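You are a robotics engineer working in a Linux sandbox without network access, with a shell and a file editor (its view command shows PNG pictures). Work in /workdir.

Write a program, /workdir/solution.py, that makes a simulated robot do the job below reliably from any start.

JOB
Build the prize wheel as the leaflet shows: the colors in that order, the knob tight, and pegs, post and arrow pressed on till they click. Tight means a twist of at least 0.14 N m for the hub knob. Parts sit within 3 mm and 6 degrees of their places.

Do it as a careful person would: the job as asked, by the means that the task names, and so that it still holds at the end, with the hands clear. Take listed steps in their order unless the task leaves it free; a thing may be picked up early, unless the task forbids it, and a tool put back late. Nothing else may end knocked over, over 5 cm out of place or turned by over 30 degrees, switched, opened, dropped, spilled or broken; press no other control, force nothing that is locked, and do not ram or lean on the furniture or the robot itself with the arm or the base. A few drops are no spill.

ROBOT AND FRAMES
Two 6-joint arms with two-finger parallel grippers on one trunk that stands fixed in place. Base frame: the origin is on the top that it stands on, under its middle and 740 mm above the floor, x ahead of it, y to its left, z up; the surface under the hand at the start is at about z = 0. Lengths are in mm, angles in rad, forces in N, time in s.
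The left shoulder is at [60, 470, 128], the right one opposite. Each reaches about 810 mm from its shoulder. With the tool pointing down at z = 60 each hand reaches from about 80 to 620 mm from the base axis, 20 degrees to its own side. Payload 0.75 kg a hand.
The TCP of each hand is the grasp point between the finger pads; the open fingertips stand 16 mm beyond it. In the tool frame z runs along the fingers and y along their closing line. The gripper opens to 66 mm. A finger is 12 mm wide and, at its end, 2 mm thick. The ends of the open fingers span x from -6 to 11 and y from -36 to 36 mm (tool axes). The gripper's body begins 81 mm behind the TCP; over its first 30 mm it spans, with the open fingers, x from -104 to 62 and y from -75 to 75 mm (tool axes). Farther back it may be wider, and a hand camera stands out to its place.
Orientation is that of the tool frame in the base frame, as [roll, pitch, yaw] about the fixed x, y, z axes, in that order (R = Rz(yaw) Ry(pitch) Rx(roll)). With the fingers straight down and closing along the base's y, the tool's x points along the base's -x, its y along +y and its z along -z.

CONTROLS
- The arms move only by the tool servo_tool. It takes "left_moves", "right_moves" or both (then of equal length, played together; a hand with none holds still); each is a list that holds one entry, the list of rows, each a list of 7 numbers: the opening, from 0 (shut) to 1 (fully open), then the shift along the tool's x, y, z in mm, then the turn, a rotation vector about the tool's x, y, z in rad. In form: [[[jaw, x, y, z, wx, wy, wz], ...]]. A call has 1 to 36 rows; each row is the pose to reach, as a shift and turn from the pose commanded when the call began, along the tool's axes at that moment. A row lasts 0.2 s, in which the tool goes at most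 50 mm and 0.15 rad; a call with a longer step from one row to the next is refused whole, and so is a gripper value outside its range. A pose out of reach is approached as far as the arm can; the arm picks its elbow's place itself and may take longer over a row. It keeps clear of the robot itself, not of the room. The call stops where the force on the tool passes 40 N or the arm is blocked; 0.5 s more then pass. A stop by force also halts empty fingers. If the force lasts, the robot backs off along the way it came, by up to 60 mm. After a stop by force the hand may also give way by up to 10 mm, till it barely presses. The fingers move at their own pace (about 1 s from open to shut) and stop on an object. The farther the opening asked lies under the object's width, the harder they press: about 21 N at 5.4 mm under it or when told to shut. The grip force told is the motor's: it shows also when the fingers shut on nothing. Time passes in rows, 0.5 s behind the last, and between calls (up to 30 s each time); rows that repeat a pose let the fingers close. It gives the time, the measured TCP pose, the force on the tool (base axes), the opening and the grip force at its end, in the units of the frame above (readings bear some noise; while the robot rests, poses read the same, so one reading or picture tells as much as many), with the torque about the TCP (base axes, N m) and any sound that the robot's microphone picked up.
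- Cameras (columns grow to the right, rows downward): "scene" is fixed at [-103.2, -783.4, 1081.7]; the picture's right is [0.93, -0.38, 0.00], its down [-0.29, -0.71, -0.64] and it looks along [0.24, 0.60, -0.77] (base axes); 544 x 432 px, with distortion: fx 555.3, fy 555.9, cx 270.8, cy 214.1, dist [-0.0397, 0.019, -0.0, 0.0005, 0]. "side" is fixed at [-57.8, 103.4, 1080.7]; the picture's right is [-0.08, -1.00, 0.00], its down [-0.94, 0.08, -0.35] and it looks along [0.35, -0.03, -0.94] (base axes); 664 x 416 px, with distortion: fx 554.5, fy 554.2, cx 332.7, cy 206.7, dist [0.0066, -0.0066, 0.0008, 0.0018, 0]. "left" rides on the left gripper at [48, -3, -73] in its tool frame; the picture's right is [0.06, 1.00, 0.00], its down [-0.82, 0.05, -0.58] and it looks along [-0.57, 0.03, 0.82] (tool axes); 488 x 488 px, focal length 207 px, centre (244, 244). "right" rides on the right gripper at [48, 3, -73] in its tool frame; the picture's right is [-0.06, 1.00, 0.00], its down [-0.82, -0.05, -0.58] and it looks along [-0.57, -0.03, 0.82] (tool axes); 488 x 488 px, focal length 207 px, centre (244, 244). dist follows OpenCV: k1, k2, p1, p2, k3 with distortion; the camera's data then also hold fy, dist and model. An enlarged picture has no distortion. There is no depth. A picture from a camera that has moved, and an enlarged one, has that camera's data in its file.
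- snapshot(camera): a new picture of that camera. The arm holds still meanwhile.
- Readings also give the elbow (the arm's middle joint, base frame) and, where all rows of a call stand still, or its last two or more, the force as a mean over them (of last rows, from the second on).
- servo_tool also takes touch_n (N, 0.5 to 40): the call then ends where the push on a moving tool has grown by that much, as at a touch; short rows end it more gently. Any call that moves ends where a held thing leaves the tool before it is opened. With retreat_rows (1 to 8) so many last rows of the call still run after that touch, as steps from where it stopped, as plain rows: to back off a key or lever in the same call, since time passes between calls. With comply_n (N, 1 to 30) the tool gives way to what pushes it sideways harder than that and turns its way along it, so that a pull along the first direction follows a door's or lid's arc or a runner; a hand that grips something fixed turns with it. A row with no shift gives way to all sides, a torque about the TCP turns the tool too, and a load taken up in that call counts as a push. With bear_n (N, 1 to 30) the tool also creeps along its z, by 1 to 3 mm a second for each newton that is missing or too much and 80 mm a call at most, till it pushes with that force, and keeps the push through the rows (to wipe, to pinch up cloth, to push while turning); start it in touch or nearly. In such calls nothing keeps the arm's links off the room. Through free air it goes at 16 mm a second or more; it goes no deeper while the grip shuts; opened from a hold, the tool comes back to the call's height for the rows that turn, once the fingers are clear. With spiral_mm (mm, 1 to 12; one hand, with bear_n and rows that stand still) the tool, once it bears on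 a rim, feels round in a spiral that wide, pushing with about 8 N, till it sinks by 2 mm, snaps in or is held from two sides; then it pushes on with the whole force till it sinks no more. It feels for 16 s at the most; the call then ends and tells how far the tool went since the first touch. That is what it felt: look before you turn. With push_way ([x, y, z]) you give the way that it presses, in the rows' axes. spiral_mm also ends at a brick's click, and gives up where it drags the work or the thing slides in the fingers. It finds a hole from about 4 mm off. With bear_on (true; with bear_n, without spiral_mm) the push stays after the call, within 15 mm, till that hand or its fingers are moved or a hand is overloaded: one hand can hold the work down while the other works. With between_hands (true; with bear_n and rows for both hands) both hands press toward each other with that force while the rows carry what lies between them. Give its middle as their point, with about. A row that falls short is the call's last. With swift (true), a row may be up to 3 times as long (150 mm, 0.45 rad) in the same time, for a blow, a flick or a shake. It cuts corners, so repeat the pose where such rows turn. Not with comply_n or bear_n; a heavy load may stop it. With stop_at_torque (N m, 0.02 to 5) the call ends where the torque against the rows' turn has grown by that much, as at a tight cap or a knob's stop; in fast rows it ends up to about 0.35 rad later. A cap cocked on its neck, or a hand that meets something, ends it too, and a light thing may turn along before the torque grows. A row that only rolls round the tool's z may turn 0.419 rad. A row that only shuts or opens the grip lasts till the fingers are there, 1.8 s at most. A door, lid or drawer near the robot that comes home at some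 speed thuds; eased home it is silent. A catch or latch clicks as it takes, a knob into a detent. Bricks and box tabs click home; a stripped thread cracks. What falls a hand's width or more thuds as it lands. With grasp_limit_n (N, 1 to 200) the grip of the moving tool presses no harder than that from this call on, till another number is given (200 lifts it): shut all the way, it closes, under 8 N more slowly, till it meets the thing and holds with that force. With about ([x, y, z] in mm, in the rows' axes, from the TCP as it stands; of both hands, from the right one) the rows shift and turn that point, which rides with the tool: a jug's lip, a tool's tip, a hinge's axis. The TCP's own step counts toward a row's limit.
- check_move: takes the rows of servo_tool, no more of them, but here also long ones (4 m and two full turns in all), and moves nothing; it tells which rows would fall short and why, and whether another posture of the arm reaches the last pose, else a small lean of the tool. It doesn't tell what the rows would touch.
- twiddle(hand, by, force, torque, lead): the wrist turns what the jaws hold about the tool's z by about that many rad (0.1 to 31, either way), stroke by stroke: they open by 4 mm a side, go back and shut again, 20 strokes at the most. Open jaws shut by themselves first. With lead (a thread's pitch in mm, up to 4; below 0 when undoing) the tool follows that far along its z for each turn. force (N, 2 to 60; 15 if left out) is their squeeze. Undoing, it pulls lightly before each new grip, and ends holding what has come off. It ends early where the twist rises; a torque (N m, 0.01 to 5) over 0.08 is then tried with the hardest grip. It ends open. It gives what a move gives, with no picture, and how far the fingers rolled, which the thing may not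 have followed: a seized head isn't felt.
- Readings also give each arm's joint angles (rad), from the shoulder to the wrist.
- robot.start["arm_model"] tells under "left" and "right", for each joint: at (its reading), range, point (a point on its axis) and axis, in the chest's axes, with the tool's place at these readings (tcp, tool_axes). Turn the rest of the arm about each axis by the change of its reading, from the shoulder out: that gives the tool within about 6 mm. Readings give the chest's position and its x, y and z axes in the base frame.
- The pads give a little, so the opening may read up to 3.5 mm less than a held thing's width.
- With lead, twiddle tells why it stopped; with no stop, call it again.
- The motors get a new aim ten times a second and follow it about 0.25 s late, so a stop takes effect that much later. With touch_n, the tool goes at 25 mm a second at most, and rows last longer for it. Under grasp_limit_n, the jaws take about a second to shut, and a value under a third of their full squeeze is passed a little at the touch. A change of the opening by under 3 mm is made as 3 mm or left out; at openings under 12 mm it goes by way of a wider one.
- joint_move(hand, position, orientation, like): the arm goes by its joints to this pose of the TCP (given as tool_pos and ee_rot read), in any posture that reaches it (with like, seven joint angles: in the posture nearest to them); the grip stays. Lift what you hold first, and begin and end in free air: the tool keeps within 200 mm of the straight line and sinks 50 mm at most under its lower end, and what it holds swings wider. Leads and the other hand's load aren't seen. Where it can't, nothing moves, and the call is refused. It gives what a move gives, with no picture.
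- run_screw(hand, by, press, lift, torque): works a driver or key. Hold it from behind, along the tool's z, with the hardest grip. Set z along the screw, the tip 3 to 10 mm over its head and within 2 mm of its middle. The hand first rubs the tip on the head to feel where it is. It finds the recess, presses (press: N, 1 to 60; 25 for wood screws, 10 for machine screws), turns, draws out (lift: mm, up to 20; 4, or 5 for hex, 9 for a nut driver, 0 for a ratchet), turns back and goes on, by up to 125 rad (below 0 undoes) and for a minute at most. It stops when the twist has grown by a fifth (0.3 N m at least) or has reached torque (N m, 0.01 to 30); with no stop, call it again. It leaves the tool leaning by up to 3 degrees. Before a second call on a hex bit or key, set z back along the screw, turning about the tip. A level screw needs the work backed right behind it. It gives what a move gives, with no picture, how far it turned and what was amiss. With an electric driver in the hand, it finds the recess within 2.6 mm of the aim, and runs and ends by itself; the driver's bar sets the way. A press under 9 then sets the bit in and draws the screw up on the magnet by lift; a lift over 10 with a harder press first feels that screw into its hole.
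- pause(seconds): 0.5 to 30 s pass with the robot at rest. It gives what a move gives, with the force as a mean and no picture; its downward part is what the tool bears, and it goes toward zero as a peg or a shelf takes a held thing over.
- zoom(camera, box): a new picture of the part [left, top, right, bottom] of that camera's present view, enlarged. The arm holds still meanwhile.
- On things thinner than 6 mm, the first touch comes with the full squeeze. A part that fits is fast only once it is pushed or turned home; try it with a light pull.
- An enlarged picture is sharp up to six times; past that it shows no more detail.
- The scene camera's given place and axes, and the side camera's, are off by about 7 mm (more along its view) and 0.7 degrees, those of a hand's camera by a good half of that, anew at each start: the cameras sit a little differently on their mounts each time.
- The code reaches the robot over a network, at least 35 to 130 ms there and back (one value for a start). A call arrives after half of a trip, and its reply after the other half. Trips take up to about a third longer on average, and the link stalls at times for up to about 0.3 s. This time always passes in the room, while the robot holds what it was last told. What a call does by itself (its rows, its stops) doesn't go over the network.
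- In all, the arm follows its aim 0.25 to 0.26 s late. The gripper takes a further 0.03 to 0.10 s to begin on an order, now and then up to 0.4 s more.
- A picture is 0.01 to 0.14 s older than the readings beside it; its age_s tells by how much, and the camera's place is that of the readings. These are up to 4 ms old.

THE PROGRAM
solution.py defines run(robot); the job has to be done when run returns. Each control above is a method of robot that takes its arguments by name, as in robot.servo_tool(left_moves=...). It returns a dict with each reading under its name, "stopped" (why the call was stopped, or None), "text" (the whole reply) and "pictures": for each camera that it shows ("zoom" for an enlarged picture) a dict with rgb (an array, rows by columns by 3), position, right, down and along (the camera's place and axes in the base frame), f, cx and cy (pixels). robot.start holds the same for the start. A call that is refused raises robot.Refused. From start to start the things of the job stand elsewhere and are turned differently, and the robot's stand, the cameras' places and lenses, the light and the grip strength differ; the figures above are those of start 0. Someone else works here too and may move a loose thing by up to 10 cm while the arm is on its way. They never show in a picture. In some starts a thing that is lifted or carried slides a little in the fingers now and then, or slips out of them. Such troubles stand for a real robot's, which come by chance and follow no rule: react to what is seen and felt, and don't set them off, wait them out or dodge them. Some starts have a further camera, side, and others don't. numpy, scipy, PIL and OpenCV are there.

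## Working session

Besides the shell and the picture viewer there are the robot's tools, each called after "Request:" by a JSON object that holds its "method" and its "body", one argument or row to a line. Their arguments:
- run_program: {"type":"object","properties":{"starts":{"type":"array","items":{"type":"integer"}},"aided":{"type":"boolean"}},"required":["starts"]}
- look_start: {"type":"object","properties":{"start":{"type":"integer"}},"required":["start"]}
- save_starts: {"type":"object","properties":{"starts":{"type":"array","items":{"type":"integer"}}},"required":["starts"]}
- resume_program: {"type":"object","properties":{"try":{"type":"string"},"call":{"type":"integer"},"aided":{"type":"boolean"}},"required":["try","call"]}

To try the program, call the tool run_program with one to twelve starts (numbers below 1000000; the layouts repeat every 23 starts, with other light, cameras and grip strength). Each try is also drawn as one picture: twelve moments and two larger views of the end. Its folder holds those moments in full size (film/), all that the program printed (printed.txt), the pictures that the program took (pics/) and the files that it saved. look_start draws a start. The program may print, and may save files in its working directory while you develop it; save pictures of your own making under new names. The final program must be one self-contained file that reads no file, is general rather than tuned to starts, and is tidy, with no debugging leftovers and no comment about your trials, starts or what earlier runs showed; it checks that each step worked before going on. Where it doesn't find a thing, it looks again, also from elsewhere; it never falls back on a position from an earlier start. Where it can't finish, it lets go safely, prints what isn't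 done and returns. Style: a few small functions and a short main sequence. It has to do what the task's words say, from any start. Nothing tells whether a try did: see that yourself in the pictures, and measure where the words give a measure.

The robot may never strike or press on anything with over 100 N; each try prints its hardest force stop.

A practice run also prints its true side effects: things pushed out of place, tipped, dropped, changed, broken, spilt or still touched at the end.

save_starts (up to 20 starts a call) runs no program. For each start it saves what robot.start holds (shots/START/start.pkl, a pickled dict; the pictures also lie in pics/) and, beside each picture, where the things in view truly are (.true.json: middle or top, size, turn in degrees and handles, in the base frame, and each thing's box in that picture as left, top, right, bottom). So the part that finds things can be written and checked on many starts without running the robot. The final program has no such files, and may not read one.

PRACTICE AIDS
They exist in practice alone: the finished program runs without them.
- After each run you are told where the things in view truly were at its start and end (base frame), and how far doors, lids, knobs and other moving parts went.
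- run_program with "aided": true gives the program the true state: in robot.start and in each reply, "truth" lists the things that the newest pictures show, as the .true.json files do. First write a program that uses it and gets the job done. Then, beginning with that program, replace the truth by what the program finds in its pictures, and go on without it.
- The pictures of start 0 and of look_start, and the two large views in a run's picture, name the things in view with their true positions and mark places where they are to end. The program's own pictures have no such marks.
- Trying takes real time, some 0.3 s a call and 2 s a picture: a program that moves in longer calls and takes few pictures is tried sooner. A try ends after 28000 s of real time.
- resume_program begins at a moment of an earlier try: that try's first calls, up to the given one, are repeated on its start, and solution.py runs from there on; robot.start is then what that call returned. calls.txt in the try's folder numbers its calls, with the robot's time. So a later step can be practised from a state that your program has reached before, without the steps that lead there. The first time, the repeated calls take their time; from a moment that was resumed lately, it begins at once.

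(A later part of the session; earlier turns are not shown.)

```bash
cd /workdir; cat src/a_geo.py src/b_shapes.py src/c_fit.py
```

```text
"""Builds the prize wheel: bearing, disc, knob, wedges, pegs, post and arrow, in the leaflet's order."""
import itertools

import cv2
import numpy as np
from scipy import ndimage, optimize
from scipy.spatial.transform import Rotation

# ---------------------------------------------------------------- poses (4 x 4 matrices, mm and rad)

X, Y, Z = np.eye(3)


class Trouble(Exception):
    """A step did not work out."""


def pose(place=(0, 0, 0), turn=(0, 0, 0)):
    out = np.eye(4)
    out[:3, :3] = cv2.Rodrigues(np.array(turn, float))[0]
    out[:3, 3] = place
    return out


def inv(t):
    return np.linalg.inv(t)


def turn_of(t):
    return Rotation.from_matrix(t[:3, :3]).as_rotvec()


def yaw_of(t):
    return np.arctan2(t[1, 0], t[0, 0])


def flat(x, y, yaw=0.0, z=0.0):
    return pose((x, y, z), Z * yaw)


def apply(t, points):
    return np.asarray(points, float) @ t[:3, :3].T + t[:3, 3]


def nudge(t, step):
    """The pose shifted by step[:3] and turned by step[3:] about its own origin, in base axes."""
    out = pose(turn=step[3:]) @ t
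    out[:3, 3] = t[:3, 3] + step[:3]
    return out


def gap(a, b):
    """The step that nudges pose a to pose b."""
    return np.r_[b[:3, 3] - a[:3, 3], turn_of(b @ inv(a))]


def raised(t, height):
    return pose(Z * height) @ t


def wrap(angle, period=2 * np.pi):
    return (angle + period / 2) % period - period / 2


def norm(v):
    return np.linalg.norm(v, axis=-1)


def cheapest(option):
    return option[0]


# ---------------------------------------------------------------- the arm's kinematics

SIDE = {"left": 1, "right": -1}
UPPER, FORE, HAND = np.array([60.0, 0, 300]), 300.0, 199.7
LIMITS = np.array([[-3.05, -1.81, 0.03, -3.05, -1.83, -3.05], [3.05, 1.22, 3.10, 3.05, 2.19, 3.05]])
FLANGE = pose(turn=Y * np.pi / 2)
DOWN = pose(turn=Y * np.pi)
CAMERA = {"left": pose((47.7, -2.9, -72.6), (-0.4903, -0.4619, 1.4598)),
          "right": pose((47.7, 2.9, -72.6), (-0.4697, -0.4979, 1.5746))}


def shoulder(name):
    return np.array([60.0, 470 * SIDE[name], 128])


def forward(name, q):
    t = pose(shoulder(name), Z * q[0]) @ pose(turn=Y * q[1]) @ pose(UPPER, Y * (q[2] - np.pi / 2))
    return t @ pose(X * FORE, X * q[3]) @ pose(turn=Y * q[4]) @ pose(X * HAND, X * q[5]) @ FLANGE


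def backward(name, t):
    """The joint angles, elbow up, that give this tool pose; None out of reach."""
    wrist = t[:3, 3] - t[:3, 2] * HAND - shoulder(name)
    span, upper = norm(wrist), norm(UPPER)
    if not 20 < span < upper + FORE + 2:
        return None
    heading, rise, span = np.arctan2(wrist[1], wrist[0]), np.arcsin(wrist[2] / span), min(span, upper + FORE - 0.01)
    first = rise + np.arccos((upper ** 2 + span ** 2 - FORE ** 2) / (2 * upper * span))
    second = rise - np.arccos((FORE ** 2 + span ** 2 - upper ** 2) / (2 * FORE * span))
    lean = np.arctan2(UPPER[2], UPPER[0]) - first
    m = (pose(turn=Z * heading) @ pose(turn=-Y * second)).T @ t @ FLANGE.T
    return np.array([heading, lean, np.pi / 2 - lean - second, np.arctan2(m[1, 0], -m[2, 0]),
                     np.arccos(np.clip(m[0, 0], -1, 1)), np.arctan2(m[0, 1], m[0, 2])])


# ---------------------------------------------------------------- the shapes of the parts

class Prism:
    """An outline drawn up from one height to another. A hole shows only its mouth, a rounded top only its far edge."""

    def __init__(self, outline, low, high, hole=False, top=True, foot=True, rounded=False):
        self.corners, self.low, self.high = np.array(outline, float), low, high
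        self.hole, self.hides, self.top, self.foot, self.rounded = hole, not hole, top, foot, rounded
        sides = np.roll(self.corners, -1, 0) - self.corners
        self.lengths = norm(sides)
        self.ways = sides / self.lengths[:, None]
        self.normals = self.ways[:, ::-1] * [1, -1]
        self.sharp = (self.ways * np.roll(self.ways, 1, 0)).sum(1) < 0.8

    @property
    def points(self):
        return np.concatenate([np.insert(self.corners, 2, z, 1) for z in (self.low, self.high)])

    def edges(self, eye, step):
        facing = ((eye[:2] - self.corners) * self.normals).sum(1) > 0
        ends = np.r_[0, np.cumsum(self.lengths)]
        count = max(12, int(ends[-1] / step))
        run = (np.arange(count) + 0.5) * ends[-1] / count
        side = np.searchsorted(ends, run) - 1
        rim = self.corners[side] + self.ways[side] * (run - ends[side])[:, None]
        wall = facing[side] & (not self.hole)
        top = (~wall if self.rounded else wall | (eye[2] > self.high)) & self.top
        bottom = (wall & self.foot) | (eye[2] < self.low)
        points = [np.insert(rim[top], 2, self.high, 1), np.insert(rim[bottom], 2, self.low, 1)]
        ways = [np.insert(self.ways[side][shown], 2, 0, 1) for shown in (top, bottom)]
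        count = 0 if self.hole else int((self.high - self.low) / step)
        heights = self.low + (np.arange(count) + 0.5) * (self.high - self.low) / max(count, 1)
        for corner in self.corners[(facing != np.roll(facing, 1)) | (facing & self.sharp)]:
            points.append(np.c_[np.tile(corner, (count, 1)), heights])
            ways.append(np.tile(Z, (count, 1)))
        return np.concatenate(points), np.concatenate(ways)

    def depths(self, points):
        """How far the points lie outside each face."""
        return np.c_[points[:, :2] @ self.normals.T - (self.normals * self.corners).sum(1),
                     points[:, 2] - self.high, self.low - points[:, 2]]

    def blocks(self, eye, points):
        near = self.depths(points) + 0.25
        change = self.depths(eye[None]) + 0.25 - near
        crossing = -near / np.where(abs(change) < 1e-9, 1e-9, change)
        return np.where(change < 0, crossing, 0).max(1).clip(0) < np.where(change >= 0, crossing, 1).min(1).clip(None, 1)


def ring(radius, count, phase=0.0):
    angles = phase + np.arange(count) * 2 * np.pi / count
    return np.c_[np.cos(angles), np.sin(angles)] * radius


def circle(radius, centre=(0, 0)):
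    return ring(radius, 96 if radius > 50 else 40) + centre


def box(length, width, centre=(0, 0)):
    return np.array([[1, -1], [1, 1], [-1, 1], [-1, -1]]) * [length / 2, width / 2] + centre


def mouth(radius, height, centre=(0, 0)):
    return Prism(circle(radius, centre), height, height, hole=True)


def turned(outline, angle):
    return np.asarray(outline) @ pose(turn=Z * angle)[:2, :2].T


class Dome:
    """The rounded end of a body of revolution, given as (radius, height) pairs."""
    hides = False

    def __init__(self, profile):
        self.points = np.concatenate([np.insert(circle(radius), 2, z, 1) for radius, z in profile])
        self.foot = profile[0][1]

    def edges(self, eye, step):
        rays = self.points - eye
        axes = np.linalg.svd(rays.mean(0)[None])[2]
        seen = rays @ axes[1:].T / (rays @ axes[:1].T)
        hull = self.points[cv2.convexHull(seen.astype(np.float32), returnPoints=False)[:, 0]]
        ways = np.roll(hull, -1, 0) - hull
        middles = hull + ways / 2
        keep = middles[:, 2] > self.foot + 0.01
        return middles[keep], ways[keep] / norm(ways[keep])[:, None]


def wedge_outline():
    arc = np.linspace(-0.496, 0.496, 13)
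    return np.r_[[[33.4, -16.6]], np.c_[np.cos(arc), np.sin(arc)] * 84.5, [[33.4, 16.6]]] - (WEDGE_RADIUS, 0)


SIXTH = np.pi / 3
PLATE_TOP, AXLE, SOCKET = 18.0, (-37.7, 0), (94.8, 0)
POCKET_FLOOR, RIM_TOP, STUDS, WEDGE_RADIUS = 7.2, 12.0, ring(94, 6), 59.0
SHAPES = {
    "base": [Prism(box(245, 170), 3.5, PLATE_TOP, foot=False),
             Prism(circle(5, AXLE), PLATE_TOP, 61), Prism(circle(4, AXLE), 61, 72.3, foot=False),
             Prism(box(28.6, 22.4, SOCKET), PLATE_TOP, 32.7), Prism(box(21.2, 15.4, SOCKET), PLATE_TOP, 32.7, hole=True)],
    "bearing": [Prism(circle(16), 0, 12), mouth(6.8, 12)],
    "disc": [Prism(circle(102), 0, 10.5, top=False, foot=False), mouth(102, RIM_TOP), mouth(86, 10.5),
             Prism(circle(15), POCKET_FLOOR, 30.2, foot=False), mouth(5.3, 30.2),
             *(Prism(turned(box(56, 3.4, (58, 0)), k * SIXTH), POCKET_FLOOR, 11.6, foot=False) for k in range(6)),
             *(Prism(circle(2.5, stud), RIM_TOP, 21.4, foot=False) for stud in STUDS), *(mouth(1.9, 22.3, stud) for stud in STUDS)],
    "knob": [Prism(ring(16.3 + 0.45 * np.cos(np.arange(96) * np.pi / 4)[:, None], 96), 8.3, 19.6, rounded=True),
             Prism(circle(10.3), 0, 8.3, foot=False)],
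    "wedge": [Prism(wedge_outline(), 0, 14)],
    "peg": [Prism(circle(6.5), 0, 19, top=False), Dome([(6.5, 19), (6.3, 19.9), (5.6, 20.7), (3.6, 22)]), mouth(3.2, 0)],
    "post": [Prism(box(19.3, 13.8), 0, 54.5), Prism(box(7.5, 4.8), 54.5, 62.5, foot=False)],
    "arrow": [Prism(box(21.7, 15.7), 0, 12.4), Prism(box(18.4, 9, (20, 0)), 0, 8),
              Prism([[29.2, -12], [56, 0], [29.2, 12]], 0, 8.2)],
    "leaflet": [Prism(box(301, 424, (150.5, 0)), -3, 0, foot=False), mouth(35, 0, (48, -90))]}
# of the parts that are nearly round: their round outline, and the angle after which the rest repeats
ROUND_PARTS = {"disc": (SHAPES["disc"][:5], SIXTH), "knob": ([Prism(circle(16.3), 8.3, 19.6, rounded=True)], SIXTH / 2)}
LYING = pose((-11, 0, 6.5), Y * np.pi / 2)
LEANING = pose((0, 0, 4.5), -Y * np.pi / 3)
FINGER = [(16, -1.4, 8.3, 0, 2), (-38, -27, 22, 4.5, 23), (-51, -33, 31, 5.5, 27), (-62, -25, 24, 6, 27), (-81, -25, 24, 6, 30)]


def finger_pieces(width):
    """Convex pieces of both fingers in the tool frame. FINGER lists sections: z, x from and to, y from and to."""
    return [np.array([(x, side * (width / 2 + y), z) for z, *spans in sections for x in spans[:2] for y in spans[2:]])
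            for side in (1, -1) for sections in zip(FINGER, FINGER[1:])]


# ---------------------------------------------------------------- pictures, and fitting shapes to their edges

class View:
    """A hand camera's picture, with the camera's pose and the mask of the hand's own fingers."""

    def __init__(self, picture, arm, width):
        self.rgb = picture["rgb"]
        self.smooth = cv2.GaussianBlur(np.sqrt(self.rgb.astype(np.float32) + 8) * 20, (0, 0), 0.7)
        self.focal, self.centre = picture["f"], np.array([picture["cx"], picture["cy"]])
        axes = np.array([picture["right"], picture["down"], picture["along"]]).T
        self.camera = pose(picture["position"], Rotation.from_matrix(axes).as_rotvec())
        self.arm, self.width, self.q = arm, width, backward(arm, self.camera @ inv(CAMERA[arm]))
        self.free, self.base = np.ones(self.rgb.shape[:2], np.uint8), None

    @property
    def eye(self):
        return self.camera[:3, 3]

    def pixel(self, points):
        local = apply(inv(self.camera), points)
        return local[..., :2] / np.maximum(local[..., 2:], 1e-3) * self.focal + self.centre

    def on_level(self, pixels, height):
        """The points at this height that the pixels show."""
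        rays = np.insert((np.asarray(pixels, float) - self.centre) / self.focal, 2, 1, -1) @ self.camera[:3, :3].T
        return self.eye + rays * ((height - self.eye[2]) / np.minimum(rays[..., 2:], -1e-3))

    def sees(self, points):
        return self.sample(self.free, self.pixel(points)[None], cv2.BORDER_CONSTANT)[0] > 0

    def sample(self, image, pixels, border=cv2.BORDER_REPLICATE):
        grid = np.clip(pixels - 0.5, -1e4, 1e4).astype(np.float32)
        return cv2.remap(image, grid[..., 0], grid[..., 1], cv2.INTER_LINEAR, borderMode=border)

    def cover(self, mask, points, margin):
        """Takes a convex thing out of a mask, with a margin in pixels."""
        points = points[apply(inv(self.camera), points)[:, 2] > 2]
        if len(points) > 2:
            hull = cv2.convexHull(np.clip(self.pixel(points), -2e4, 2e4).astype(np.int32))
            cv2.fillConvexPoly(mask, hull, 0)
            cv2.polylines(mask, [hull], True, 0, 2 * margin)

    def place(self, model, margin=2):
        """Sets the camera's pose by an arm's model and masks the fingers."""
        tool = model.tool(self.q)
        self.camera = tool @ model.mount
        self.free[:] = 1
        for piece in finger_pieces(self.width):
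            self.cover(self.free, apply(tool, piece), int(margin * self.focal / 207 + 0.5))

    def colours(self, points):
        """The colours at those of the points that are in view."""
        return self.sample(self.rgb, self.pixel(points)[None])[0][self.sees(points)]

    def edges_near(self, pixels, normals, reach):
        """The offsets along the normals, and the strengths, of the three strongest edges within reach."""
        steps = np.arange(-reach - 1.5, reach + 1.6, 0.5)
        line = pixels[:, None] + normals[:, None] * steps[:, None]
        along = normals[:, None, ::-1] * [1, -1]
        profile = sum(self.sample(self.smooth, line + along * k) for k in (-2.4, -1.2, 0, 1.2, 2.4)) / 5
        slope = norm(profile[:, 2:] - profile[:, :-2])
        peaks = np.where((slope[:, 1:-1] >= slope[:, :-2]) & (slope[:, 1:-1] > slope[:, 2:]), slope[:, 1:-1], 0)
        best, rows = np.argsort(-peaks, 1)[:, :3], np.arange(len(pixels))[:, None]
        before, top, after = (slope[rows, best + k] for k in range(3))
        return steps[best + 2] + 0.25 * (before - after) / np.minimum(before - 2 * top + after, -1e-6), peaks[rows, best]


def visible_edges(view, shape, where, others=()):
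    """Points on the edges of a shape that the view shows, and their directions, in the shape's frame."""
    eye = apply(inv(where), view.eye)
    step = max(0.7, 5 * norm(eye) / view.focal)
    points, ways = (np.concatenate(a) for a in zip(*(prism.edges(eye, step) for prism in shape)))
    seen = view.sees(apply(where, points))
    for solid, place in [(shape, where), *others]:
        back = inv(place)
        for prism in solid:
            if prism.hides and seen.any():
                seen[seen] = ~prism.blocks(apply(back, view.eye), apply(back @ where, points[seen]))
    return points[seen], ways[seen]


class Fit:
    """A fitted pose, the information on it, and the number and share of edge points that support it."""

    def __init__(self, where, info, count, total):
        self.pose, self.info, self.count, self.total, self.share = where, info, count, total, count / max(total, 1)

    def merit(self):
        return self.count - 2 * (self.total - self.count)


def fit(views, shape, guess, slack, reach, others=(), pivot=None):
    """Moves a shape from its guessed pose till its edges lie on the views' edges.

    slack: how far it may be off, as standard deviations of a nudge (or of a step along and about the pivot's axes);
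    reach: how far to seek edges, in mm."""
    where, lever = guess, np.eye(6)
    if pivot is not None:
        lever[:3, 3:] = np.cross(np.eye(3), pivot[:3, 3] - guess[:3, 3]).T
        lever = np.kron(np.eye(2), pivot[:3, :3].T) @ lever
    prior = lever.T @ np.diag(1 / np.square(slack)) @ lever
    info, count, total = np.zeros((6, 6)), 0, 0
    for shrink in (1, 0.6, 0.35, 0.2, 0.1, 0):
        found = []
        for view in views:
            points, ways = visible_edges(view, shape, where, others)
            if len(points):
                scale = view.focal / np.median(norm(apply(where, points) - view.eye))
                width = max(2.0, max(shrink * reach, 0.7) * scale)
                pixels = view.pixel(apply(where, points))
                normals = (view.pixel(apply(where, points + ways * 0.1)) - pixels)[:, ::-1] * [1, -1]
                normals /= norm(normals)[:, None] + 1e-9
                found.append((view, points, pixels, normals, width, *view.edges_near(pixels, normals, width)))
        for _ in range(4):
            info, pull, count, total = np.zeros((6, 6)), np.zeros(6), 0, 0
            for view, points, pixels, normals, width, offsets, strengths in found:
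                world = apply(where, points)
                local = apply(inv(view.camera), world)
                misses = offsets - ((view.pixel(world) - pixels) * normals).sum(1)[:, None]
                weights = np.clip(strengths / 6 - 0.3, 0, 1) * np.sqrt(strengths / (strengths[:, :1] + 1e-6))
                weights = weights / (1 + (misses / max(0.7, width / 3)) ** 2) ** 2
                pick = np.arange(len(points)), weights.argmax(1)
                slope = np.c_[normals, -(normals * local[:, :2]).sum(1) / local[:, 2]] * view.focal / local[:, 2:]
                slope = slope @ view.camera[:3, :3].T
                jacobian = np.c_[slope, np.cross(world - where[:3, 3], slope)]
                weight = weights[pick] / max(0.7, width / 3) ** 2
                info += jacobian.T @ (jacobian * weight[:, None])
                pull += jacobian.T @ (weight * misses[pick])
                count += ((abs(misses) < 0.6 * width) & (strengths > 3)).any(1).sum()
                total += len(points)
            where = nudge(where, np.linalg.solve(info + prior, pull + prior @ gap(where, guess)))
    return Fit(where, info, count, total)


def best_spin(views, solids, others, period):
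    """The turn of the first solid about its z, with the other solids riding on it, that lays their edges best on the views'."""
    angles, hub = np.arange(-period / 2, period / 2, 0.004), solids[0][1]
    turns, scores = np.array([hub @ flat(0, 0, angle) @ inv(hub) for angle in angles]), np.zeros(len(angles))
    for view, solid in itertools.product(views, solids):
        points, ways = visible_edges(view, *solid, [other for other in solids + others if other is not solid])
        if len(points):
            pixels, ahead = (view.pixel(np.array([apply(where, p) for where in turns @ solid[1]])) for p in (points, points + ways))
            across = (ahead - pixels)[..., ::-1] * [1, -1]
            across *= np.maximum(0.4, 1 / (norm(across)[..., None] + 1e-9))
            slopes = norm(view.sample(view.smooth, pixels + across) - view.sample(view.smooth, pixels - across))
            scores += (slopes / (slopes + 12)).sum(1)
    return turns[ndimage.gaussian_filter1d(scores, 1).argmax()]


def fit_part(views, kind, guess, slack, reach, others=(), pivot=None, riders=()):
    """Fits a part. A nearly round one is fitted by its round edges, spun into place with the riders on it, then fitted whole."""
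    def carried(where):
        return [(solid, where @ place) for solid, place in riders]

    shape = SHAPES[kind]
    if kind in ROUND_PARTS:
        outline, period = ROUND_PARTS[kind]
        guess, reach = fit(views, outline, guess, slack, reach, [*others, *carried(guess)], pivot).pose, 1.2
        guess = best_spin(views, [(shape, guess), *carried(guess)], list(others), period) @ guess
    return fit(views, shape, guess, slack, reach, [*others, *carried(guess)], pivot)
```

```bash
cd /workdir; cat src/d_model.py src/e_arm.py
```

```text
# ---------------------------------------------------------------- where an arm truly is

class Model:
    """An arm's errors: joint offsets, sag of shoulder and elbow, the place of its foot and camera, its fingers' length."""

    SPREAD = np.repeat([0.035, 0.012, 4.0, 0.008, 4.0, 0.009], [6, 2, 3, 3, 3, 3])

    def __init__(self, name):
        self.name, self.errors, self.longer = name, np.zeros(len(self.SPREAD)), 0.0

    @property
    def mount(self):
        return pose(-Z * self.longer) @ nudge(CAMERA[self.name], self.errors[14:])

    @property
    def limits(self):
        """The lowest and highest joint readings that keep the joints off their stops."""
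        return LIMITS + [0.05 - np.minimum(self.errors[:6], 0), -0.05 - np.maximum(self.errors[:6], 0)]

    def tool(self, q):
        q = q + self.errors[:6] + np.r_[0, self.errors[6:8] * (q[1:3] - (0.4, 1.0)), 0, 0, 0]
        return self.foot() @ forward(self.name, q) @ pose(Z * self.longer)

    def foot(self):
        return pose(shoulder(self.name) + self.errors[8:11], self.errors[11:14]) @ pose(-shoulder(self.name))

    def joints(self, tool):
        """The joint readings at which the tool truly has this pose; None out of reach."""
        q = backward(self.name, inv(self.foot()) @ tool @ pose(-Z * self.longer))
        if q is not None:
            q = q - self.errors[:6]
            q[1:3] = (q[1:3] + self.errors[6:8] * (0.4, 1.0)) / (1 + self.errors[6:8])
        return q


class Sighting:
    """Where a thing that lies still was seen, in the frame of the camera that saw it."""

    def __init__(self, view, key, found):
        self.arm, self.q, self.key, self.seen = view.arm, view.q, key, inv(view.camera) @ found.pose
        axes = np.kron(np.eye(2), found.pose[:3, :3])
        spread = axes.T @ inv(found.info + np.diag([1e-3] * 3 + [10.0] * 3)) @ axes
        self.weight = np.linalg.cholesky(inv(spread + np.diag([0.25] * 3 + [0.0012] * 3) ** 2)).T

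    def miss(self, model, where):
        off = inv(model.tool(self.q) @ model.mount @ self.seen) @ where
        return self.weight @ np.r_[off[:3, 3], cv2.Rodrigues(off[:3, :3])[0][:, 0]]


def adjust(models, sightings, places):
    """Fits the arms' errors and the flat places of the things to the sightings; returns the new places."""
    size, first = len(Model.SPREAD), len(models) * len(Model.SPREAD)
    x = np.concatenate([model.errors / Model.SPREAD for model in models.values()] +
                       [[*place[:2, 3], yaw_of(place)] for place in places])
    prior = np.diag(np.where(np.arange(len(x)) < first, 1.0, 1e-9))

    def miss(sighting, values):
        models[sighting.arm].errors = values[:size] * Model.SPREAD
        return sighting.miss(models[sighting.arm], flat(*values[size:]))

    for scale in (30, 20, 12, 8, 5, 4, 3, 3):
        info, pull = prior.copy(), -prior @ x * (np.arange(len(x)) < first)
        for sighting in sightings:
            own = np.r_[size * list(models).index(sighting.arm) + np.arange(size), first + 3 * sighting.key + np.arange(3)]
            now = miss(sighting, x[own])
            slopes = np.array([miss(sighting, x[own] + step) - now for step in np.eye(size + 3) * 1e-4]) * 1e4
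            weight = 1 / (1 + (norm(now) / scale) ** 2)
            info[np.ix_(own, own)] += weight * slopes @ slopes.T
            pull[own] -= weight * slopes @ now
        x += np.linalg.solve(info, pull)
    for model, errors in zip(models.values(), x[:first].reshape(-1, size)):
        model.errors = errors * Model.SPREAD
    dbg('sigma', np.sqrt(np.diag(inv(info)))[:first].reshape(2, -1)[:, 14:17] * 4)  #D
    return [flat(*place) for place in x[first:].reshape(-1, 3)]


# ---------------------------------------------------------------- moving one arm

OPEN = 66.0
STIFFNESS = np.array([43, 265, 300, 70, 70, 10.4]) * 1000


def between(a, b, share):
    return nudge(a, gap(a, b) * share)


def eased(count):
    """Shares of a way, for so many rows, that start and end gently."""
    t = np.arange(1, count + 1) / count
    return (t + t * t * (3 - 2 * t)) / 2


def jacobian(name, q):
    return np.array([gap(forward(name, q), forward(name, q + step)) for step in np.eye(6) * 1e-4]).T * 1e4


def joint_line(name, start, end, pace):
    """Joint angles from one posture to another, by about so many mm a row."""
    length = max(norm(gap(forward(name, start), forward(name, end))[:3]), abs(end - start).max() * 350)
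    return [start + (end - start) * share for share in eased(int(length / pace) + 2)]


def lag(name, q):
    """How far each joint sags beyond its command, and how far friction keeps it behind."""
    tool, heading = forward(name, q), pose(turn=Z * q[0])
    elbow = apply(pose(turn=Y * q[1]), UPPER)[0]
    load = (0.75 * elbow + heading[:3, 0] @ (1.25 * (tool[:3, 3] - shoulder(name)) + (72 - 1.25 * HAND) * tool[:3, 2])) / 100
    wrist = np.cross(Z, tool[:3, 2]) @ (heading @ pose(turn=Y * (q[1] + q[2] - np.pi / 2)) @ pose(turn=X * q[3]))[:3, :2]
    return np.r_[0, 2.1 + 2.9 * load, 6, 6.2 * wrist, 0] / 1000, np.array([2.7, 9.4 + 1.4 * load, 7, 3, 3, 4]) / 1000


class Arm:
    """An arm, led by its joint angles so that their sag and friction can be made up for."""

    def __init__(self, robot, name):
        self.robot, self.name, self.model = robot, name, Model(name)
        self.jaw, self.clicked = OPEN, False
        self.held = self.grasp = self.carried = None
        self.note(robot.start)
        self.relax()

    def note(self, reply):
        turn = Rotation.from_euler("xyz", reply[self.name + "_ee_rot"]).as_rotvec()
        self.q = backward(self.name, pose(reply[self.name + "_tool_pos"], turn))
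        self.width, self.reply = reply[self.name + "_gripper_width"], reply
        self.clicked |= any(sound in str(reply.get("heard")) for sound in ("snap", "click"))
        return reply

    @property
    def tool(self):
        return self.model.tool(self.q)

    @property
    def load(self):
        """Points on the held thing, in the tool frame."""
        return np.concatenate([apply(self.carried, prism.points) for prism in self.held.shape]) if self.held else np.zeros((0, 3))

    def command(self, push=0.0):
        """The pose to command so that the joints come to their goal and the tool pushes down with so many N."""
        sag, band = lag(self.name, self.goal)
        give = -push * jacobian(self.name, self.goal)[2] / STIFFNESS if push else 0
        return forward(self.name, self.goal - sag + self.lean * band + self.trim + give)

    def relax(self):
        """Commands the pose that just holds the arm where it is."""
        self.goal, self.lean, self.trim = self.q, np.zeros(6), np.zeros(6)
        self.aim = self.command()
        angles = Rotation.from_matrix(self.aim[:3, :3]).as_euler("xyz")
        self.note(self.robot.joint_move(hand=self.name, position=self.aim[:3, 3].tolist(), orientation=angles.tolist(),
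                                        like=[float(angle) for angle in self.reply[self.name + "_joint angles"]]))

    def moves(self, steps):
        return {self.name + "_moves": [[[self.jaw / OPEN, *step[:3, 3].tolist(), *turn_of(step).tolist()] for step in steps]]}

    def is_allowed(self, tool):
        """Whether the robot lets the hand come to a pose; near the arm's own foot it may not."""
        inward = (shoulder(self.name) - tool[:3, 3]) * (1, 1, 0)
        if norm(inward) > 260:
            return True
        q = self.model.joints(pose(inward / norm(inward) * 5 - Z * 5) @ tool)
        steps = [inv(self.aim) @ forward(self.name, q) for q in np.linspace(self.goal, q, 17)[1:]]
        return "16" not in self.robot.check_move(**self.moves(steps))["text"].partition("fall short")[2].partition("(")[0]

    def follow(self, aims, **options):
        """Plays commanded poses as rows."""
        rows, start = [], self.aim
        for aim in aims:
            step = gap(self.aim, aim)
            rolls = norm(step[:3]) < 1e-6 and norm(np.cross(step[3:], aim[:3, 2])) < 1e-6
            count = int(max(norm(step[:3]) / 48, norm(step[3:]) / (0.41 if rolls else 0.14))) + 1
            rows += [between(self.aim, aim, (k + 1) / count) for k in range(count)]
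            self.aim = aim
        while rows:
            steps = list(itertools.takewhile(lambda step: norm(turn_of(step)) < 2.2, inv(start) @ rows[:36]))
            start, rows = rows[len(steps) - 1], rows[len(steps):]
            reply = self.note(self.robot.servo_tool(**self.moves(steps), **options))
            if reply["stopped"] or "out of reach" in reply["text"]:
                self.relax()
                raise Trouble(f"the {self.name} arm {reply['stopped'] or 'fell short'}")

    def play(self, path, rest=1):
        """Follows a path of joint angles, after taking up the joints' slack."""
        if any(q is None for q in path):
            raise Trouble(f"a way leads out of the {self.name} arm's reach")
        ahead = path[min(2, len(path) - 1)] - self.goal
        self.lean = np.where(abs(ahead) > 0.003, 0.7 * np.sign(ahead), self.lean)
        aims = [self.command()]
        for q in np.clip(path, *self.model.limits):
            self.trim *= np.exp(-abs(q - self.goal).max() / 0.3)
            self.goal, self.lean = q, np.clip(self.lean + (q - self.goal) / 0.002, -1, 1)
            aims.append(self.command())
        self.follow(aims + aims[-1:] * rest)

    def glide(self, tool, pace=5.0):
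        """Moves the tool along a straight line, by so many mm a row."""
        start = self.model.tool(self.goal)
        step = gap(start, tool)
        count = int(max(norm(step[:3]), 150 * norm(step[3:])) / pace) + 2
        self.play([self.model.joints(between(start, tool, share)) for share in eased(count)])

    def steps_to(self, tool, point):
        """The steps of shoulder and wrist that bring a point on the tool to where this pose has it, and how each moves it."""
        slopes = jacobian(self.name, self.q)[:, [1, 3, 4]]
        slopes = slopes[:3] + np.cross(slopes[3:].T, self.tool[:3, :3] @ point).T
        steps = np.linalg.solve(slopes.T @ slopes + np.eye(3) * 200, slopes.T @ (apply(tool, point) - apply(self.tool, point)))
        return steps, (slopes * steps).T

    def hover(self, tool, point, tolerance):
        """Stops a few mm over a pose and trims the wrist, so that a dip leads a point on the tool to its place there."""
        self.glide(raised(tool, 3.5), 4)
        self.lean[:] = 0
        band, last, sunk = lag(self.name, self.q)[1][3:5] * 0.6, np.zeros(2), False
        for _ in range(24):
            steps, moves = self.steps_to(tool, point)
            depth = -moves[0, 2]
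            if depth < 0.5 or (depth > 7 and not sunk):
                self.dip(min(depth - 3.5, 8))
                self.lean[:], sunk = 0, depth > 7 or sunk
            elif norm(moves[1] + moves[2]) < tolerance:
                break
            else:
                step = np.clip(steps[1:], -0.02, 0.02) * (norm(moves[1:]) > 0.2)
                way = np.where(step, np.sign(step), last)
                self.trim[3:5] += step * 0.8 + (way - last) * band
                last = way
                self.follow([self.command()] * 2)
        self.trim[3:5] -= last * band
        if depth > 12:
            raise Trouble(f"the {self.name} hand does not get down")
        dbg('hover', _, depth, moves[1] + moves[2])  #D

    def sink(self, tool, point):
        """Dips from a hover to its pose."""
        for least in (0, 1):
            depth = (apply(self.tool, point) - apply(tool, point))[2]
            if depth > least:
                self.dip(min(depth, 7))
        dbg('sink', apply(self.tool, point) - apply(tool, point))  #D

    def dip_step(self, depth):
        return np.eye(6)[1] * depth / -jacobian(self.name, self.goal)[2, 1]

    def dip(self, depth):
        """Lowers the tool a little by the shoulder alone, which keeps the other joints still."""
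        step = self.dip_step(depth)
        self.play([self.goal + step * share for share in np.linspace(0, 1, int(abs(depth) / 1.5) + 2)[1:]], 2)

    def bear(self, push):
        """Pushes straight down with so many N, from the height that the tool has got to."""
        self.goal = self.goal + self.dip_step(self.model.tool(self.goal)[2, 3] - self.tool[2, 3])
        self.follow([self.command(push - 1.5)] + [self.command(push)] * 3)

    def roll(self, angle, pace=0.4, push=0.0, **options):
        """Turns the last joint to an angle, by so many rad a row."""
        aims, start = [self.command(push)], self.goal
        for value in np.linspace(start[5], angle, int(abs(angle - start[5]) / pace) + 2)[1:]:
            self.goal = np.r_[start[:5], value]
            aims.append(self.command(push))
        self.follow(aims + aims[-1:] * 2, **options)

    def grip(self, opening, **options):
        self.jaw = float(np.clip(opening, 0, OPEN))
        self.follow([self.aim] * 3, **options)

    def look(self, centre=None, size=0):
        """A picture; with a size, an enlarged one that spans so many mm around a centre."""
        if not size:
            picture = self.robot.snapshot(camera=self.name)["pictures"][self.name]
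        else:
            local = apply(inv(self.tool @ self.model.mount), centre)
            half = float(np.clip(size / 2 / local[2] * 207, 41, 240))
            middle = np.clip(local[:2] / local[2] * 207 + 244, half, 488 - half)
            corners = np.r_[middle - half, middle + half].round().astype(int).tolist()
            picture = self.robot.zoom(camera=self.name, box=corners)["pictures"]["zoom"]
        view = View(picture, self.name, self.width)
        view.place(self.model)
        return view
```

```bash
cd /workdir; cat src/f_find.py src/g_room.py
```

```text
# ---------------------------------------------------------------- finding things on the table

HUES = {"red": 357, "orange": 22, "yellow": 47, "green": 138, "blue": 218, "purple": 268}
PINK, BRASS = 343, 40
TABLE = np.array([[-70.0, -650], [720, 650]])
MAST = [Prism(circle(54), 0, 70), Prism(circle(36), 70, 150), Prism(circle(22), 150, 900)]
ARM_FOOT = [Prism(circle(104), 0, 30), Prism(circle(80), 30, 150), Prism(circle(50), 150, 300)]
WALL = [Prism(box(20, 1500, (790, 0)), 0, 900)]
FIXTURES = [(MAST + WALL, np.eye(4)), *((ARM_FOOT, flat(*shoulder(name)[:2])) for name in SIDE)]
# how a kind lies on the table, the height of its outline, the period of its turn, the step in which to try it
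OUTLINES = {"base": (np.eye(4), PLATE_TOP, 2 * np.pi, 0.07), "disc": (np.eye(4), RIM_TOP, SIXTH, 0.07),
            "wedge": (np.eye(4), 14, 2 * np.pi, 0.15), "arrow": (np.eye(4), 9, 2 * np.pi, 0.15),
            "knob": (np.eye(4), 20, 1, 1), "bearing": (np.eye(4), 12, 1, 1),
            "peg": (LYING, 6.5, np.pi, 0.27), "post": (np.eye(4), 54.5, np.pi, 0.27)}


class Thing:
    """A part. Once it is mounted on a parent, its place counts in that parent's frame."""

    def __init__(self, kind, where):
        self.kind, self.shape, self.place = kind, SHAPES[kind], where
        self.rest = OUTLINES[kind][0] if kind in OUTLINES else np.eye(4)
        self.parent = self.colour = self.hue = self.seat = None
        self.thread, self.tight, self.troubles, self.shunned, self.missed = 0.0, False, 0, [], []

    def __str__(self):
        return f"{self.colour} {self.kind}" if self.colour else self.kind

    @property
    def pose(self):
        return self.parent.pose @ self.place if self.parent else self.place

    @pose.setter
    def pose(self, where):
        self.place = inv(self.parent.pose) @ where if self.parent else where

    @property
    def levelled(self):
        """Its pose, set truly on the table unless it lies on something else."""
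        if self.rest is None:
            return self.pose
        where = self.pose @ inv(self.rest)
        return flat(*where[:2, 3], yaw_of(where)) @ self.rest

    @property
    def solid(self):
        return self.shape, self.pose

    @property
    def middle(self):
        return apply(self.pose, extent(self.kind)[0])


def extent(kind):
    """The middle of a kind's shape, and its length from corner to corner."""
    points = np.concatenate([prism.points for prism in SHAPES[kind]])
    return (points.min(0) + points.max(0)) / 2, norm(points.max(0) - points.min(0))


def hue_gap(hue, other):
    return abs(wrap(hue - other, 360))


def tint(views, thing):
    """The hue, saturation and brightness of a thing, as medians over the views."""
    prism = thing.shape[0]
    points = prism.points if thing.kind == "peg" else prism.points[len(prism.corners):]
    points = apply(thing.pose, np.concatenate([points.mean(0) + (points - points.mean(0)) * k for k in (0.6, 0.75)]))
    colours = np.concatenate([view.colours(points) for view in views] + [np.zeros((1, 3))])
    return cv2.cvtColor(np.median(colours, 0).astype(np.float32)[None, None] / 255, cv2.COLOR_RGB2HSV)[0, 0]


def looks_right(views, thing):
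    hue, saturation, value = tint(views, thing)
    thing.hue = hue
    return {"wedge": saturation > (0.5 if hue_gap(hue, 35) < 25 else 0.2), "arrow": hue_gap(hue, PINK) < 24 and saturation > 0.3,
            "peg": hue_gap(hue, BRASS) < 14 and saturation > 0.5, "knob": value < 0.45 and saturation < 0.5,
            "base": value < 0.6 and saturation < 0.4}.get(thing.kind, saturation < 0.55)


def name_colours(wedges):
    misses = [[hue_gap(wedge.hue, hue) ** 2 for hue in HUES.values()] for wedge in wedges]
    for row, column in zip(*optimize.linear_sum_assignment(misses)):
        wedges[row].colour = list(HUES)[column]


def near(views, point, most=4):
    """The closest views that show a point."""
    shown = [view for view in views if view.sees(point[None])[0] and norm(point - view.eye) < 2.2 * view.eye[2] + 60]
    return sorted(shown, key=lambda view: norm(point - view.eye) / view.focal)[:most]


def edge_map(views, solids, grid, cell):
    """The views' edges on a level grid, outside the known solids: strength and doubled direction, as a complex number."""
    total, cover = np.zeros(grid.shape[:2], np.complex64), np.zeros(grid.shape[:2], np.float32)
    for view in views:
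        mask = view.free.copy()
        for shape, where in solids:
            for prism in shape:
                view.cover(mask, apply(where, prism.points), 2)
        pixels, distance = view.pixel(grid), norm(grid - view.eye)
        seen = cv2.erode(view.sample(mask, pixels, cv2.BORDER_CONSTANT), np.ones((3, 3))) * (distance < 2.2 * view.eye[2] + 60)
        level = cv2.GaussianBlur(view.sample(view.smooth, pixels), (0, 0), 0.7)
        tensor = ((cv2.Sobel(level, -1, 0, 1) + 1j * cv2.Sobel(level, -1, 1, 0)) ** 2).sum(2) / 64
        floor = (7 * np.minimum(cell * view.focal / distance, 1.5)) ** 2
        weight = seen * (300 / distance) ** 3
        total += tensor / (abs(tensor) + floor) * weight
        cover += weight
    return total / (cover + 0.05)


def likely_places(views, kind, solids, area, count, cell):
    """The poses in an area where the outline of a kind matches the views' edges best."""
    rest, height, period, step = OUTLINES[kind]
    grid = np.stack([*np.meshgrid(*(np.arange(a, b, cell) for a, b in area.T), indexing="ij")], -1)
    grid = np.insert(grid, 2, height, -1).astype(np.float32)
    edges = edge_map(views, solids, grid, cell)
    parts = [cv2.GaussianBlur(np.ascontiguousarray(part), (0, 0), 0.8) for part in (edges.real, edges.imag)]
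    points, ways = (np.concatenate(a) for a in zip(*(p.edges(apply(inv(rest), Z * 3000), cell / 2) for p in SHAPES[kind])))
    points, ways = apply(rest, points), ways @ rest[:3, :3].T
    keep = (abs(points[:, 2] - height) < 5) & (norm(ways[:, :2]) > 0.3)
    points, ways, half = points[keep, :2], ways[keep, :2], int(norm(points[:, :2]).max() / cell) + 2
    yaws, scores = np.arange(0, period, step), []
    for yaw in yaws:
        kernel = np.zeros((2 * half + 1,) * 2, np.complex64)
        across = turned(ways, yaw + np.pi / 2) @ [1, 1j]
        np.add.at(kernel, tuple((turned(points, yaw) / cell + half).round().astype(int).T), (across / abs(across)) ** 2)
        scores.append(sum(cv2.filter2D(part, -1, np.ascontiguousarray(k), borderType=cv2.BORDER_CONSTANT)
                          for part, k in zip(parts, (kernel.real, kernel.imag))).astype(np.float16))
    best, which = np.max(scores, 0).astype(np.float32), np.argmax(scores, 0)
    peaks = np.argwhere((best == ndimage.maximum_filter(best, int(14 / cell) | 1)) & (best > 0.12 * len(points)))
    peaks = sorted(map(tuple, peaks), key=lambda peak: -best[peak])[:count]
    return [flat(*grid[peak][:2], yaws[which[peak]]) @ rest for peak in peaks]


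def shows_hole(views, where):
    """Whether the dark bore of a peg is seen where this pose has it."""
    bore = apply(where, np.insert(ring(1.6, 8), 2, 0, 1))
    return any((view.colours(bore).max(1) < 30).any() for view in views if apply(inv(where), view.eye)[2] < 0)


def settle(views, kind, guess, solids, slack=(3, 3, 0.3, 0.002, 0.002, 0.15), reach=3):
    """The best fit of a kind near a guess; a base, or a peg or post that lies, is also tried the other way round."""
    middle = apply(guess, extent(kind)[0])
    ways = [guess]
    if kind == "base" or (kind in ("peg", "post") and guess[2, 2] < 0.5):
        ways.append(pose(middle, Z * np.pi) @ pose(-middle) @ guess)
    solids = [solid for solid in solids if norm(solid[1][:2, 3] - middle[:2]) < 260]
    results = [fit_part(views, kind, way, slack, reach, solids) for way in ways]
    return max(results, key=lambda result: result.share + 0.1 * shows_hole(views, result.pose) if kind == "peg" else result.merit())


def search(views, kind, solids, count=1, area=TABLE, least=0.6):
    """Up to count things of a kind that the views show apart from the known solids, the surest first."""
    found = []
    for guess in likely_places(views, kind, solids, area, 2 * count + 14, 3.0 if kind in ("base", "disc") else 1.5):
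        thing = Thing(kind, guess)
        close = near(views, thing.middle)
        if close and looks_right(close, thing):
            result = settle(close, kind, guess, solids)
            thing.pose, thing.share = result.pose, result.share
            if result.share > least and result.count >= 12:
                found.append(thing)
    kept = []
    for thing in sorted(found, key=lambda thing: -thing.share):
        if all(norm(thing.middle - other.middle) > 12 for other in kept):
            kept.append(thing)
    return kept[:count]


def colour_wheels(view):
    """Rings of six patches of the wedges' colours in a picture, each as the patches' pixels by colour."""
    hue, saturation, value = cv2.split(cv2.cvtColor(view.rgb.astype(np.float32) / 255, cv2.COLOR_RGB2HSV))
    nearest = np.argmin([hue_gap(hue, h) for h in HUES.values()], 0)
    patches = []
    for k, colour in enumerate(HUES):
        vivid = (saturation > (0.62 if colour in ("orange", "yellow") else 0.35)) & (value > 0.15) & (view.free > 0)
        mask = cv2.morphologyEx((vivid & (nearest == k)).astype(np.uint8), cv2.MORPH_OPEN, np.ones((3, 3)))
        _, _, stats, centres = cv2.connectedComponentsWithStats(mask)
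        patches.append(centres[1:][stats[1:, 4] > 15] + 0.5)
    for seed in patches[3] if all(map(len, patches)) else ():
        spots = np.tile(seed, (6, 1))
        for _ in range(2):
            spots = np.array([found[norm(found - spots.mean(0)).argmin()] for found in patches])
        order = np.argsort(np.arctan2(*(spots - spots.mean(0)).T[::-1]))
        wheel = spots[order] - spots.mean(0)
        if norm(wheel + np.roll(wheel, 3, 0)).max() < 0.3 * norm(wheel).mean():
            yield {list(HUES)[k]: spots[k] for k in order}


def find_leaflet(views):
    """The leaflet, and the angle of each colour on its wheel "from above", counted from the side of the arrow."""
    centre = np.array([48.0, -90, 0])
    options = []
    for view in views:
        for wheel in colour_wheels(view):
            pixels = np.array(list(wheel.values()))
            spot = view.on_level(pixels.mean(0), apply(LEANING, centre)[2])
            rays = view.on_level(pixels, 0) - view.eye
            for yaw in np.arange(-0.8, 0.81, 0.04):
                sheet = flat(0, 0, yaw) @ LEANING
                sheet[:3, 3] = spot - sheet[:3, :3] @ centre
                hits = view.eye + rays * ((spot - view.eye) @ sheet[:3, 2] / (rays @ sheet[:3, 2]))[:, None]
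                spokes = (apply(inv(sheet), hits) - centre) @ [1j, -1, 0]
                options.append((abs(spokes - 20 * np.exp(1j * (wrap(-np.angle(spokes) + SIXTH / 2, SIXTH) + np.angle(spokes)))).mean(),
                                sheet, dict(zip(wheel, np.angle(spokes)))))
    for miss, sheet, angles in sorted(options, key=cheapest)[:12:3]:
        result = fit(near(views, apply(sheet, (100, 0, 0)), 8), SHAPES["leaflet"], sheet, (12, 12, 1, 0.003, 0.003, 0.1), 25)
        if miss < 2.5 and result.share > 0.6:
            return Thing("leaflet", result.pose), angles
    return None, None


# ---------------------------------------------------------------- keeping the arms clear

def surface(low, high, step=14):
    """Points on the faces of a box."""
    axes = [np.linspace(a, b, int((b - a) / step) + 2) for a, b in zip(low, high)]
    grid = np.stack(np.meshgrid(*axes), -1).reshape(-1, 3)
    return grid[(np.isclose(grid, low) | np.isclose(grid, high)).any(1)]


def finger_skin():
    sections, points = np.array(FINGER)[::-1], []
    for z in 16 - np.linspace(0, 97 ** 0.7, 24) ** (1 / 0.7):
        x0, x1, y0, y1 = (np.interp(z, sections[:, 0], column) for column in sections.T[1:])
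        points += [(x, y, z) for x in np.linspace(x0, x1, 9) for y in (y0, y1)]
    return np.array(points)


def leaflet_steps(width):
    return [Prism(box(10, width, (x, 0)), -3, 0) for x in range(5, 301, 10)]


SKIN = finger_skin()
BODY = np.concatenate([surface((-25, -76, -111), (25, 76, -81)), surface((-104, -40, -111), (0, 40, -81)),
                       surface((-135, -40, -165), (0, 40, -111)), surface((25, -22, -100), (68, 22, -60)),
                       surface((-32, -36, -230), (32, 36, -111))])
EASY = np.array([[-2.6, -1.5, 0.36, -2.0, 0.3, -2.9], [2.6, 1.17, 2.95, 2.0, 2.12, 2.9]])
SAFE_HEIGHT = 110.0


def finger_points(opening):
    half = SKIN + Y * opening / 2
    return np.r_[half, half * (1, -1, 1)]


def strain(arm, q):
    """A cost for joint angles near their limits or a stretched posture; infinite beyond."""
    low, high = np.clip(EASY, *arm.model.limits)
    spare = -1 if q is None else np.minimum(q - low, (high - q) * (1, 3, 1, 1, 1.5, 1))
    return np.inf if np.min(spare) < 0 else 3 * np.clip(0.45 - spare, 0, None).sum() + 0.3 * abs(q[3]) + 0.1 * abs(q[5])


def within_reach(arm, tool):
    """The joint angles for a pose, drawn toward the shoulder and tilted as far as needed."""
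    inward = (shoulder(arm.name) - apply(tool, -Z * HAND)) * (1, 1, 0)
    for pull in range(0, 160, 6):
        q = arm.model.joints(pose(inward / norm(inward) * pull) @ tool)
        if q is not None and q[2] > EASY[0, 2]:
            q[4] = min(q[4], EASY[1, 4], arm.model.limits[1, 4])
            return q
    return None


def column(arm, tool, step=12):
    """The joint angles on the way up from a pose, till the hand and its load are at a safe height."""
    lowest = apply(tool, np.r_[finger_points(OPEN), BODY, arm.load])[:, 2].min()
    height = max(SAFE_HEIGHT - lowest, 1)
    return [within_reach(arm, raised(tool, height * share)) for share in eased(int(height / step) + 2)]


class Room:
    """The heights of all that stands on the table, grown sideways by several margins."""

    CORNER, SIZE = np.array([-350, -850]), (1250, 1700)

    def __init__(self, solids):
        pieces = [apply(where, prism.points) for shape, where in solids for prism in shape if prism.hides]
        self.heights = np.zeros(self.SIZE, np.int16)
        for points in sorted(pieces, key=lambda points: points[:, 2].max()):
            hull = cv2.convexHull((points[:, :2] - self.CORNER)[:, ::-1].round().astype(np.int32))
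            cv2.fillConvexPoly(self.heights, hull, int(round(points[:, 2].max())))
        self.grown = {margin: cv2.dilate(self.heights, np.ones((2 * margin + 1,) * 2)) for margin in (0, 3, 7, 18)}

    def cells(self, points):
        return tuple(np.clip((points[:, :2] - self.CORNER).round().astype(int), 0, np.array(self.SIZE) - 1).T)

    def spare(self, points, margin):
        return (points[:, 2] - self.grown[margin][self.cells(points)]).min()

    def cost(self, arm, q, opening, passing=False):
        """What speaks against a posture; infinite where the arm would touch something."""
        if strain(arm, q) == np.inf and not (passing and q is not None):
            return np.inf
        tool = arm.model.tool(q)
        elbow = apply(pose(shoulder(arm.name), Z * q[0]) @ pose(turn=Y * q[1]), UPPER)
        body = np.r_[apply(tool, BODY), np.linspace(apply(tool, -Z * HAND), elbow, 12) - Z * 35]
        fingers = apply(tool, np.r_[finger_points(opening), arm.load] if passing else finger_points(opening))
        if self.spare(fingers, 0) < 0.5 or self.spare(body, 7) < 4:
            return np.inf
        cost = 1.0 * (self.spare(body, 18) < 12)
        if passing:
            return cost + 2.0 * (self.spare(fingers, 18) < 12)
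        return cost + strain(arm, q) + 2.0 * (self.spare(fingers, 3) < 0.5) + 0.5 * (self.spare(fingers, 7) < 0.5)

    def approach_cost(self, arm, tool, opening, rise):
        """The cost of a pose that is approached from above, in a straight line over the last so many mm."""
        cost = self.cost(arm, arm.model.joints(tool), opening)
        if cost < np.inf and strain(arm, arm.model.joints(raised(tool, SAFE_HEIGHT))) == np.inf:
            cost += 0.3 * strain(arm, arm.model.joints(raised(tool, rise)))
            if cost < np.inf:
                cost += 0.3 * max(self.cost(arm, q, opening) for q in column(arm, tool, step=30))
        return cost

    def route(self, arm, start, end):
        """The best path of joint angles between two postures at a safe height."""
        def drawn_in(q):
            tool = arm.model.tool(q)
            wrist = (apply(tool, -Z * HAND) - shoulder(arm.name)) * (1, 1, 0)
            return arm.model.joints(pose(wrist * (290 / norm(wrist) - 1) + Z * 30) @ tool)

        first, last, middle = drawn_in(start), drawn_in(end), (start + end) / 2 - np.eye(6)[1] * 0.15
        best = np.inf, None
        for vias in ([], [middle], [first], [last], [first, last]):
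            stops = [start, *(via for via in vias if via is not None), end]
            path = [q for a, b in zip(stops, stops[1:]) for q in joint_line(arm.name, a, b, 30)]
            cost = sum(self.cost(arm, q, arm.width, True) for q in path[1:-1]) + 0.5 * len(vias)
            best = min(best, (cost, path), key=cheapest)
            if cost < 1.5:
                break
        if best[0] == np.inf:
            raise Trouble(f"no free way for the {arm.name} arm")
        return best[1]

    def free_spots(self, radius):
        """Places on the table with so much free room around them."""
        room = cv2.distanceTransform((self.heights == 0).astype(np.uint8), cv2.DIST_L2, 3)
        spots = np.array([(x, y) for x in range(60, 480, 15) for y in range(-420, 421, 15)])
        spare = room[self.cells(spots)] - radius
        return spots[spare > 0], spare[spare > 0]
```

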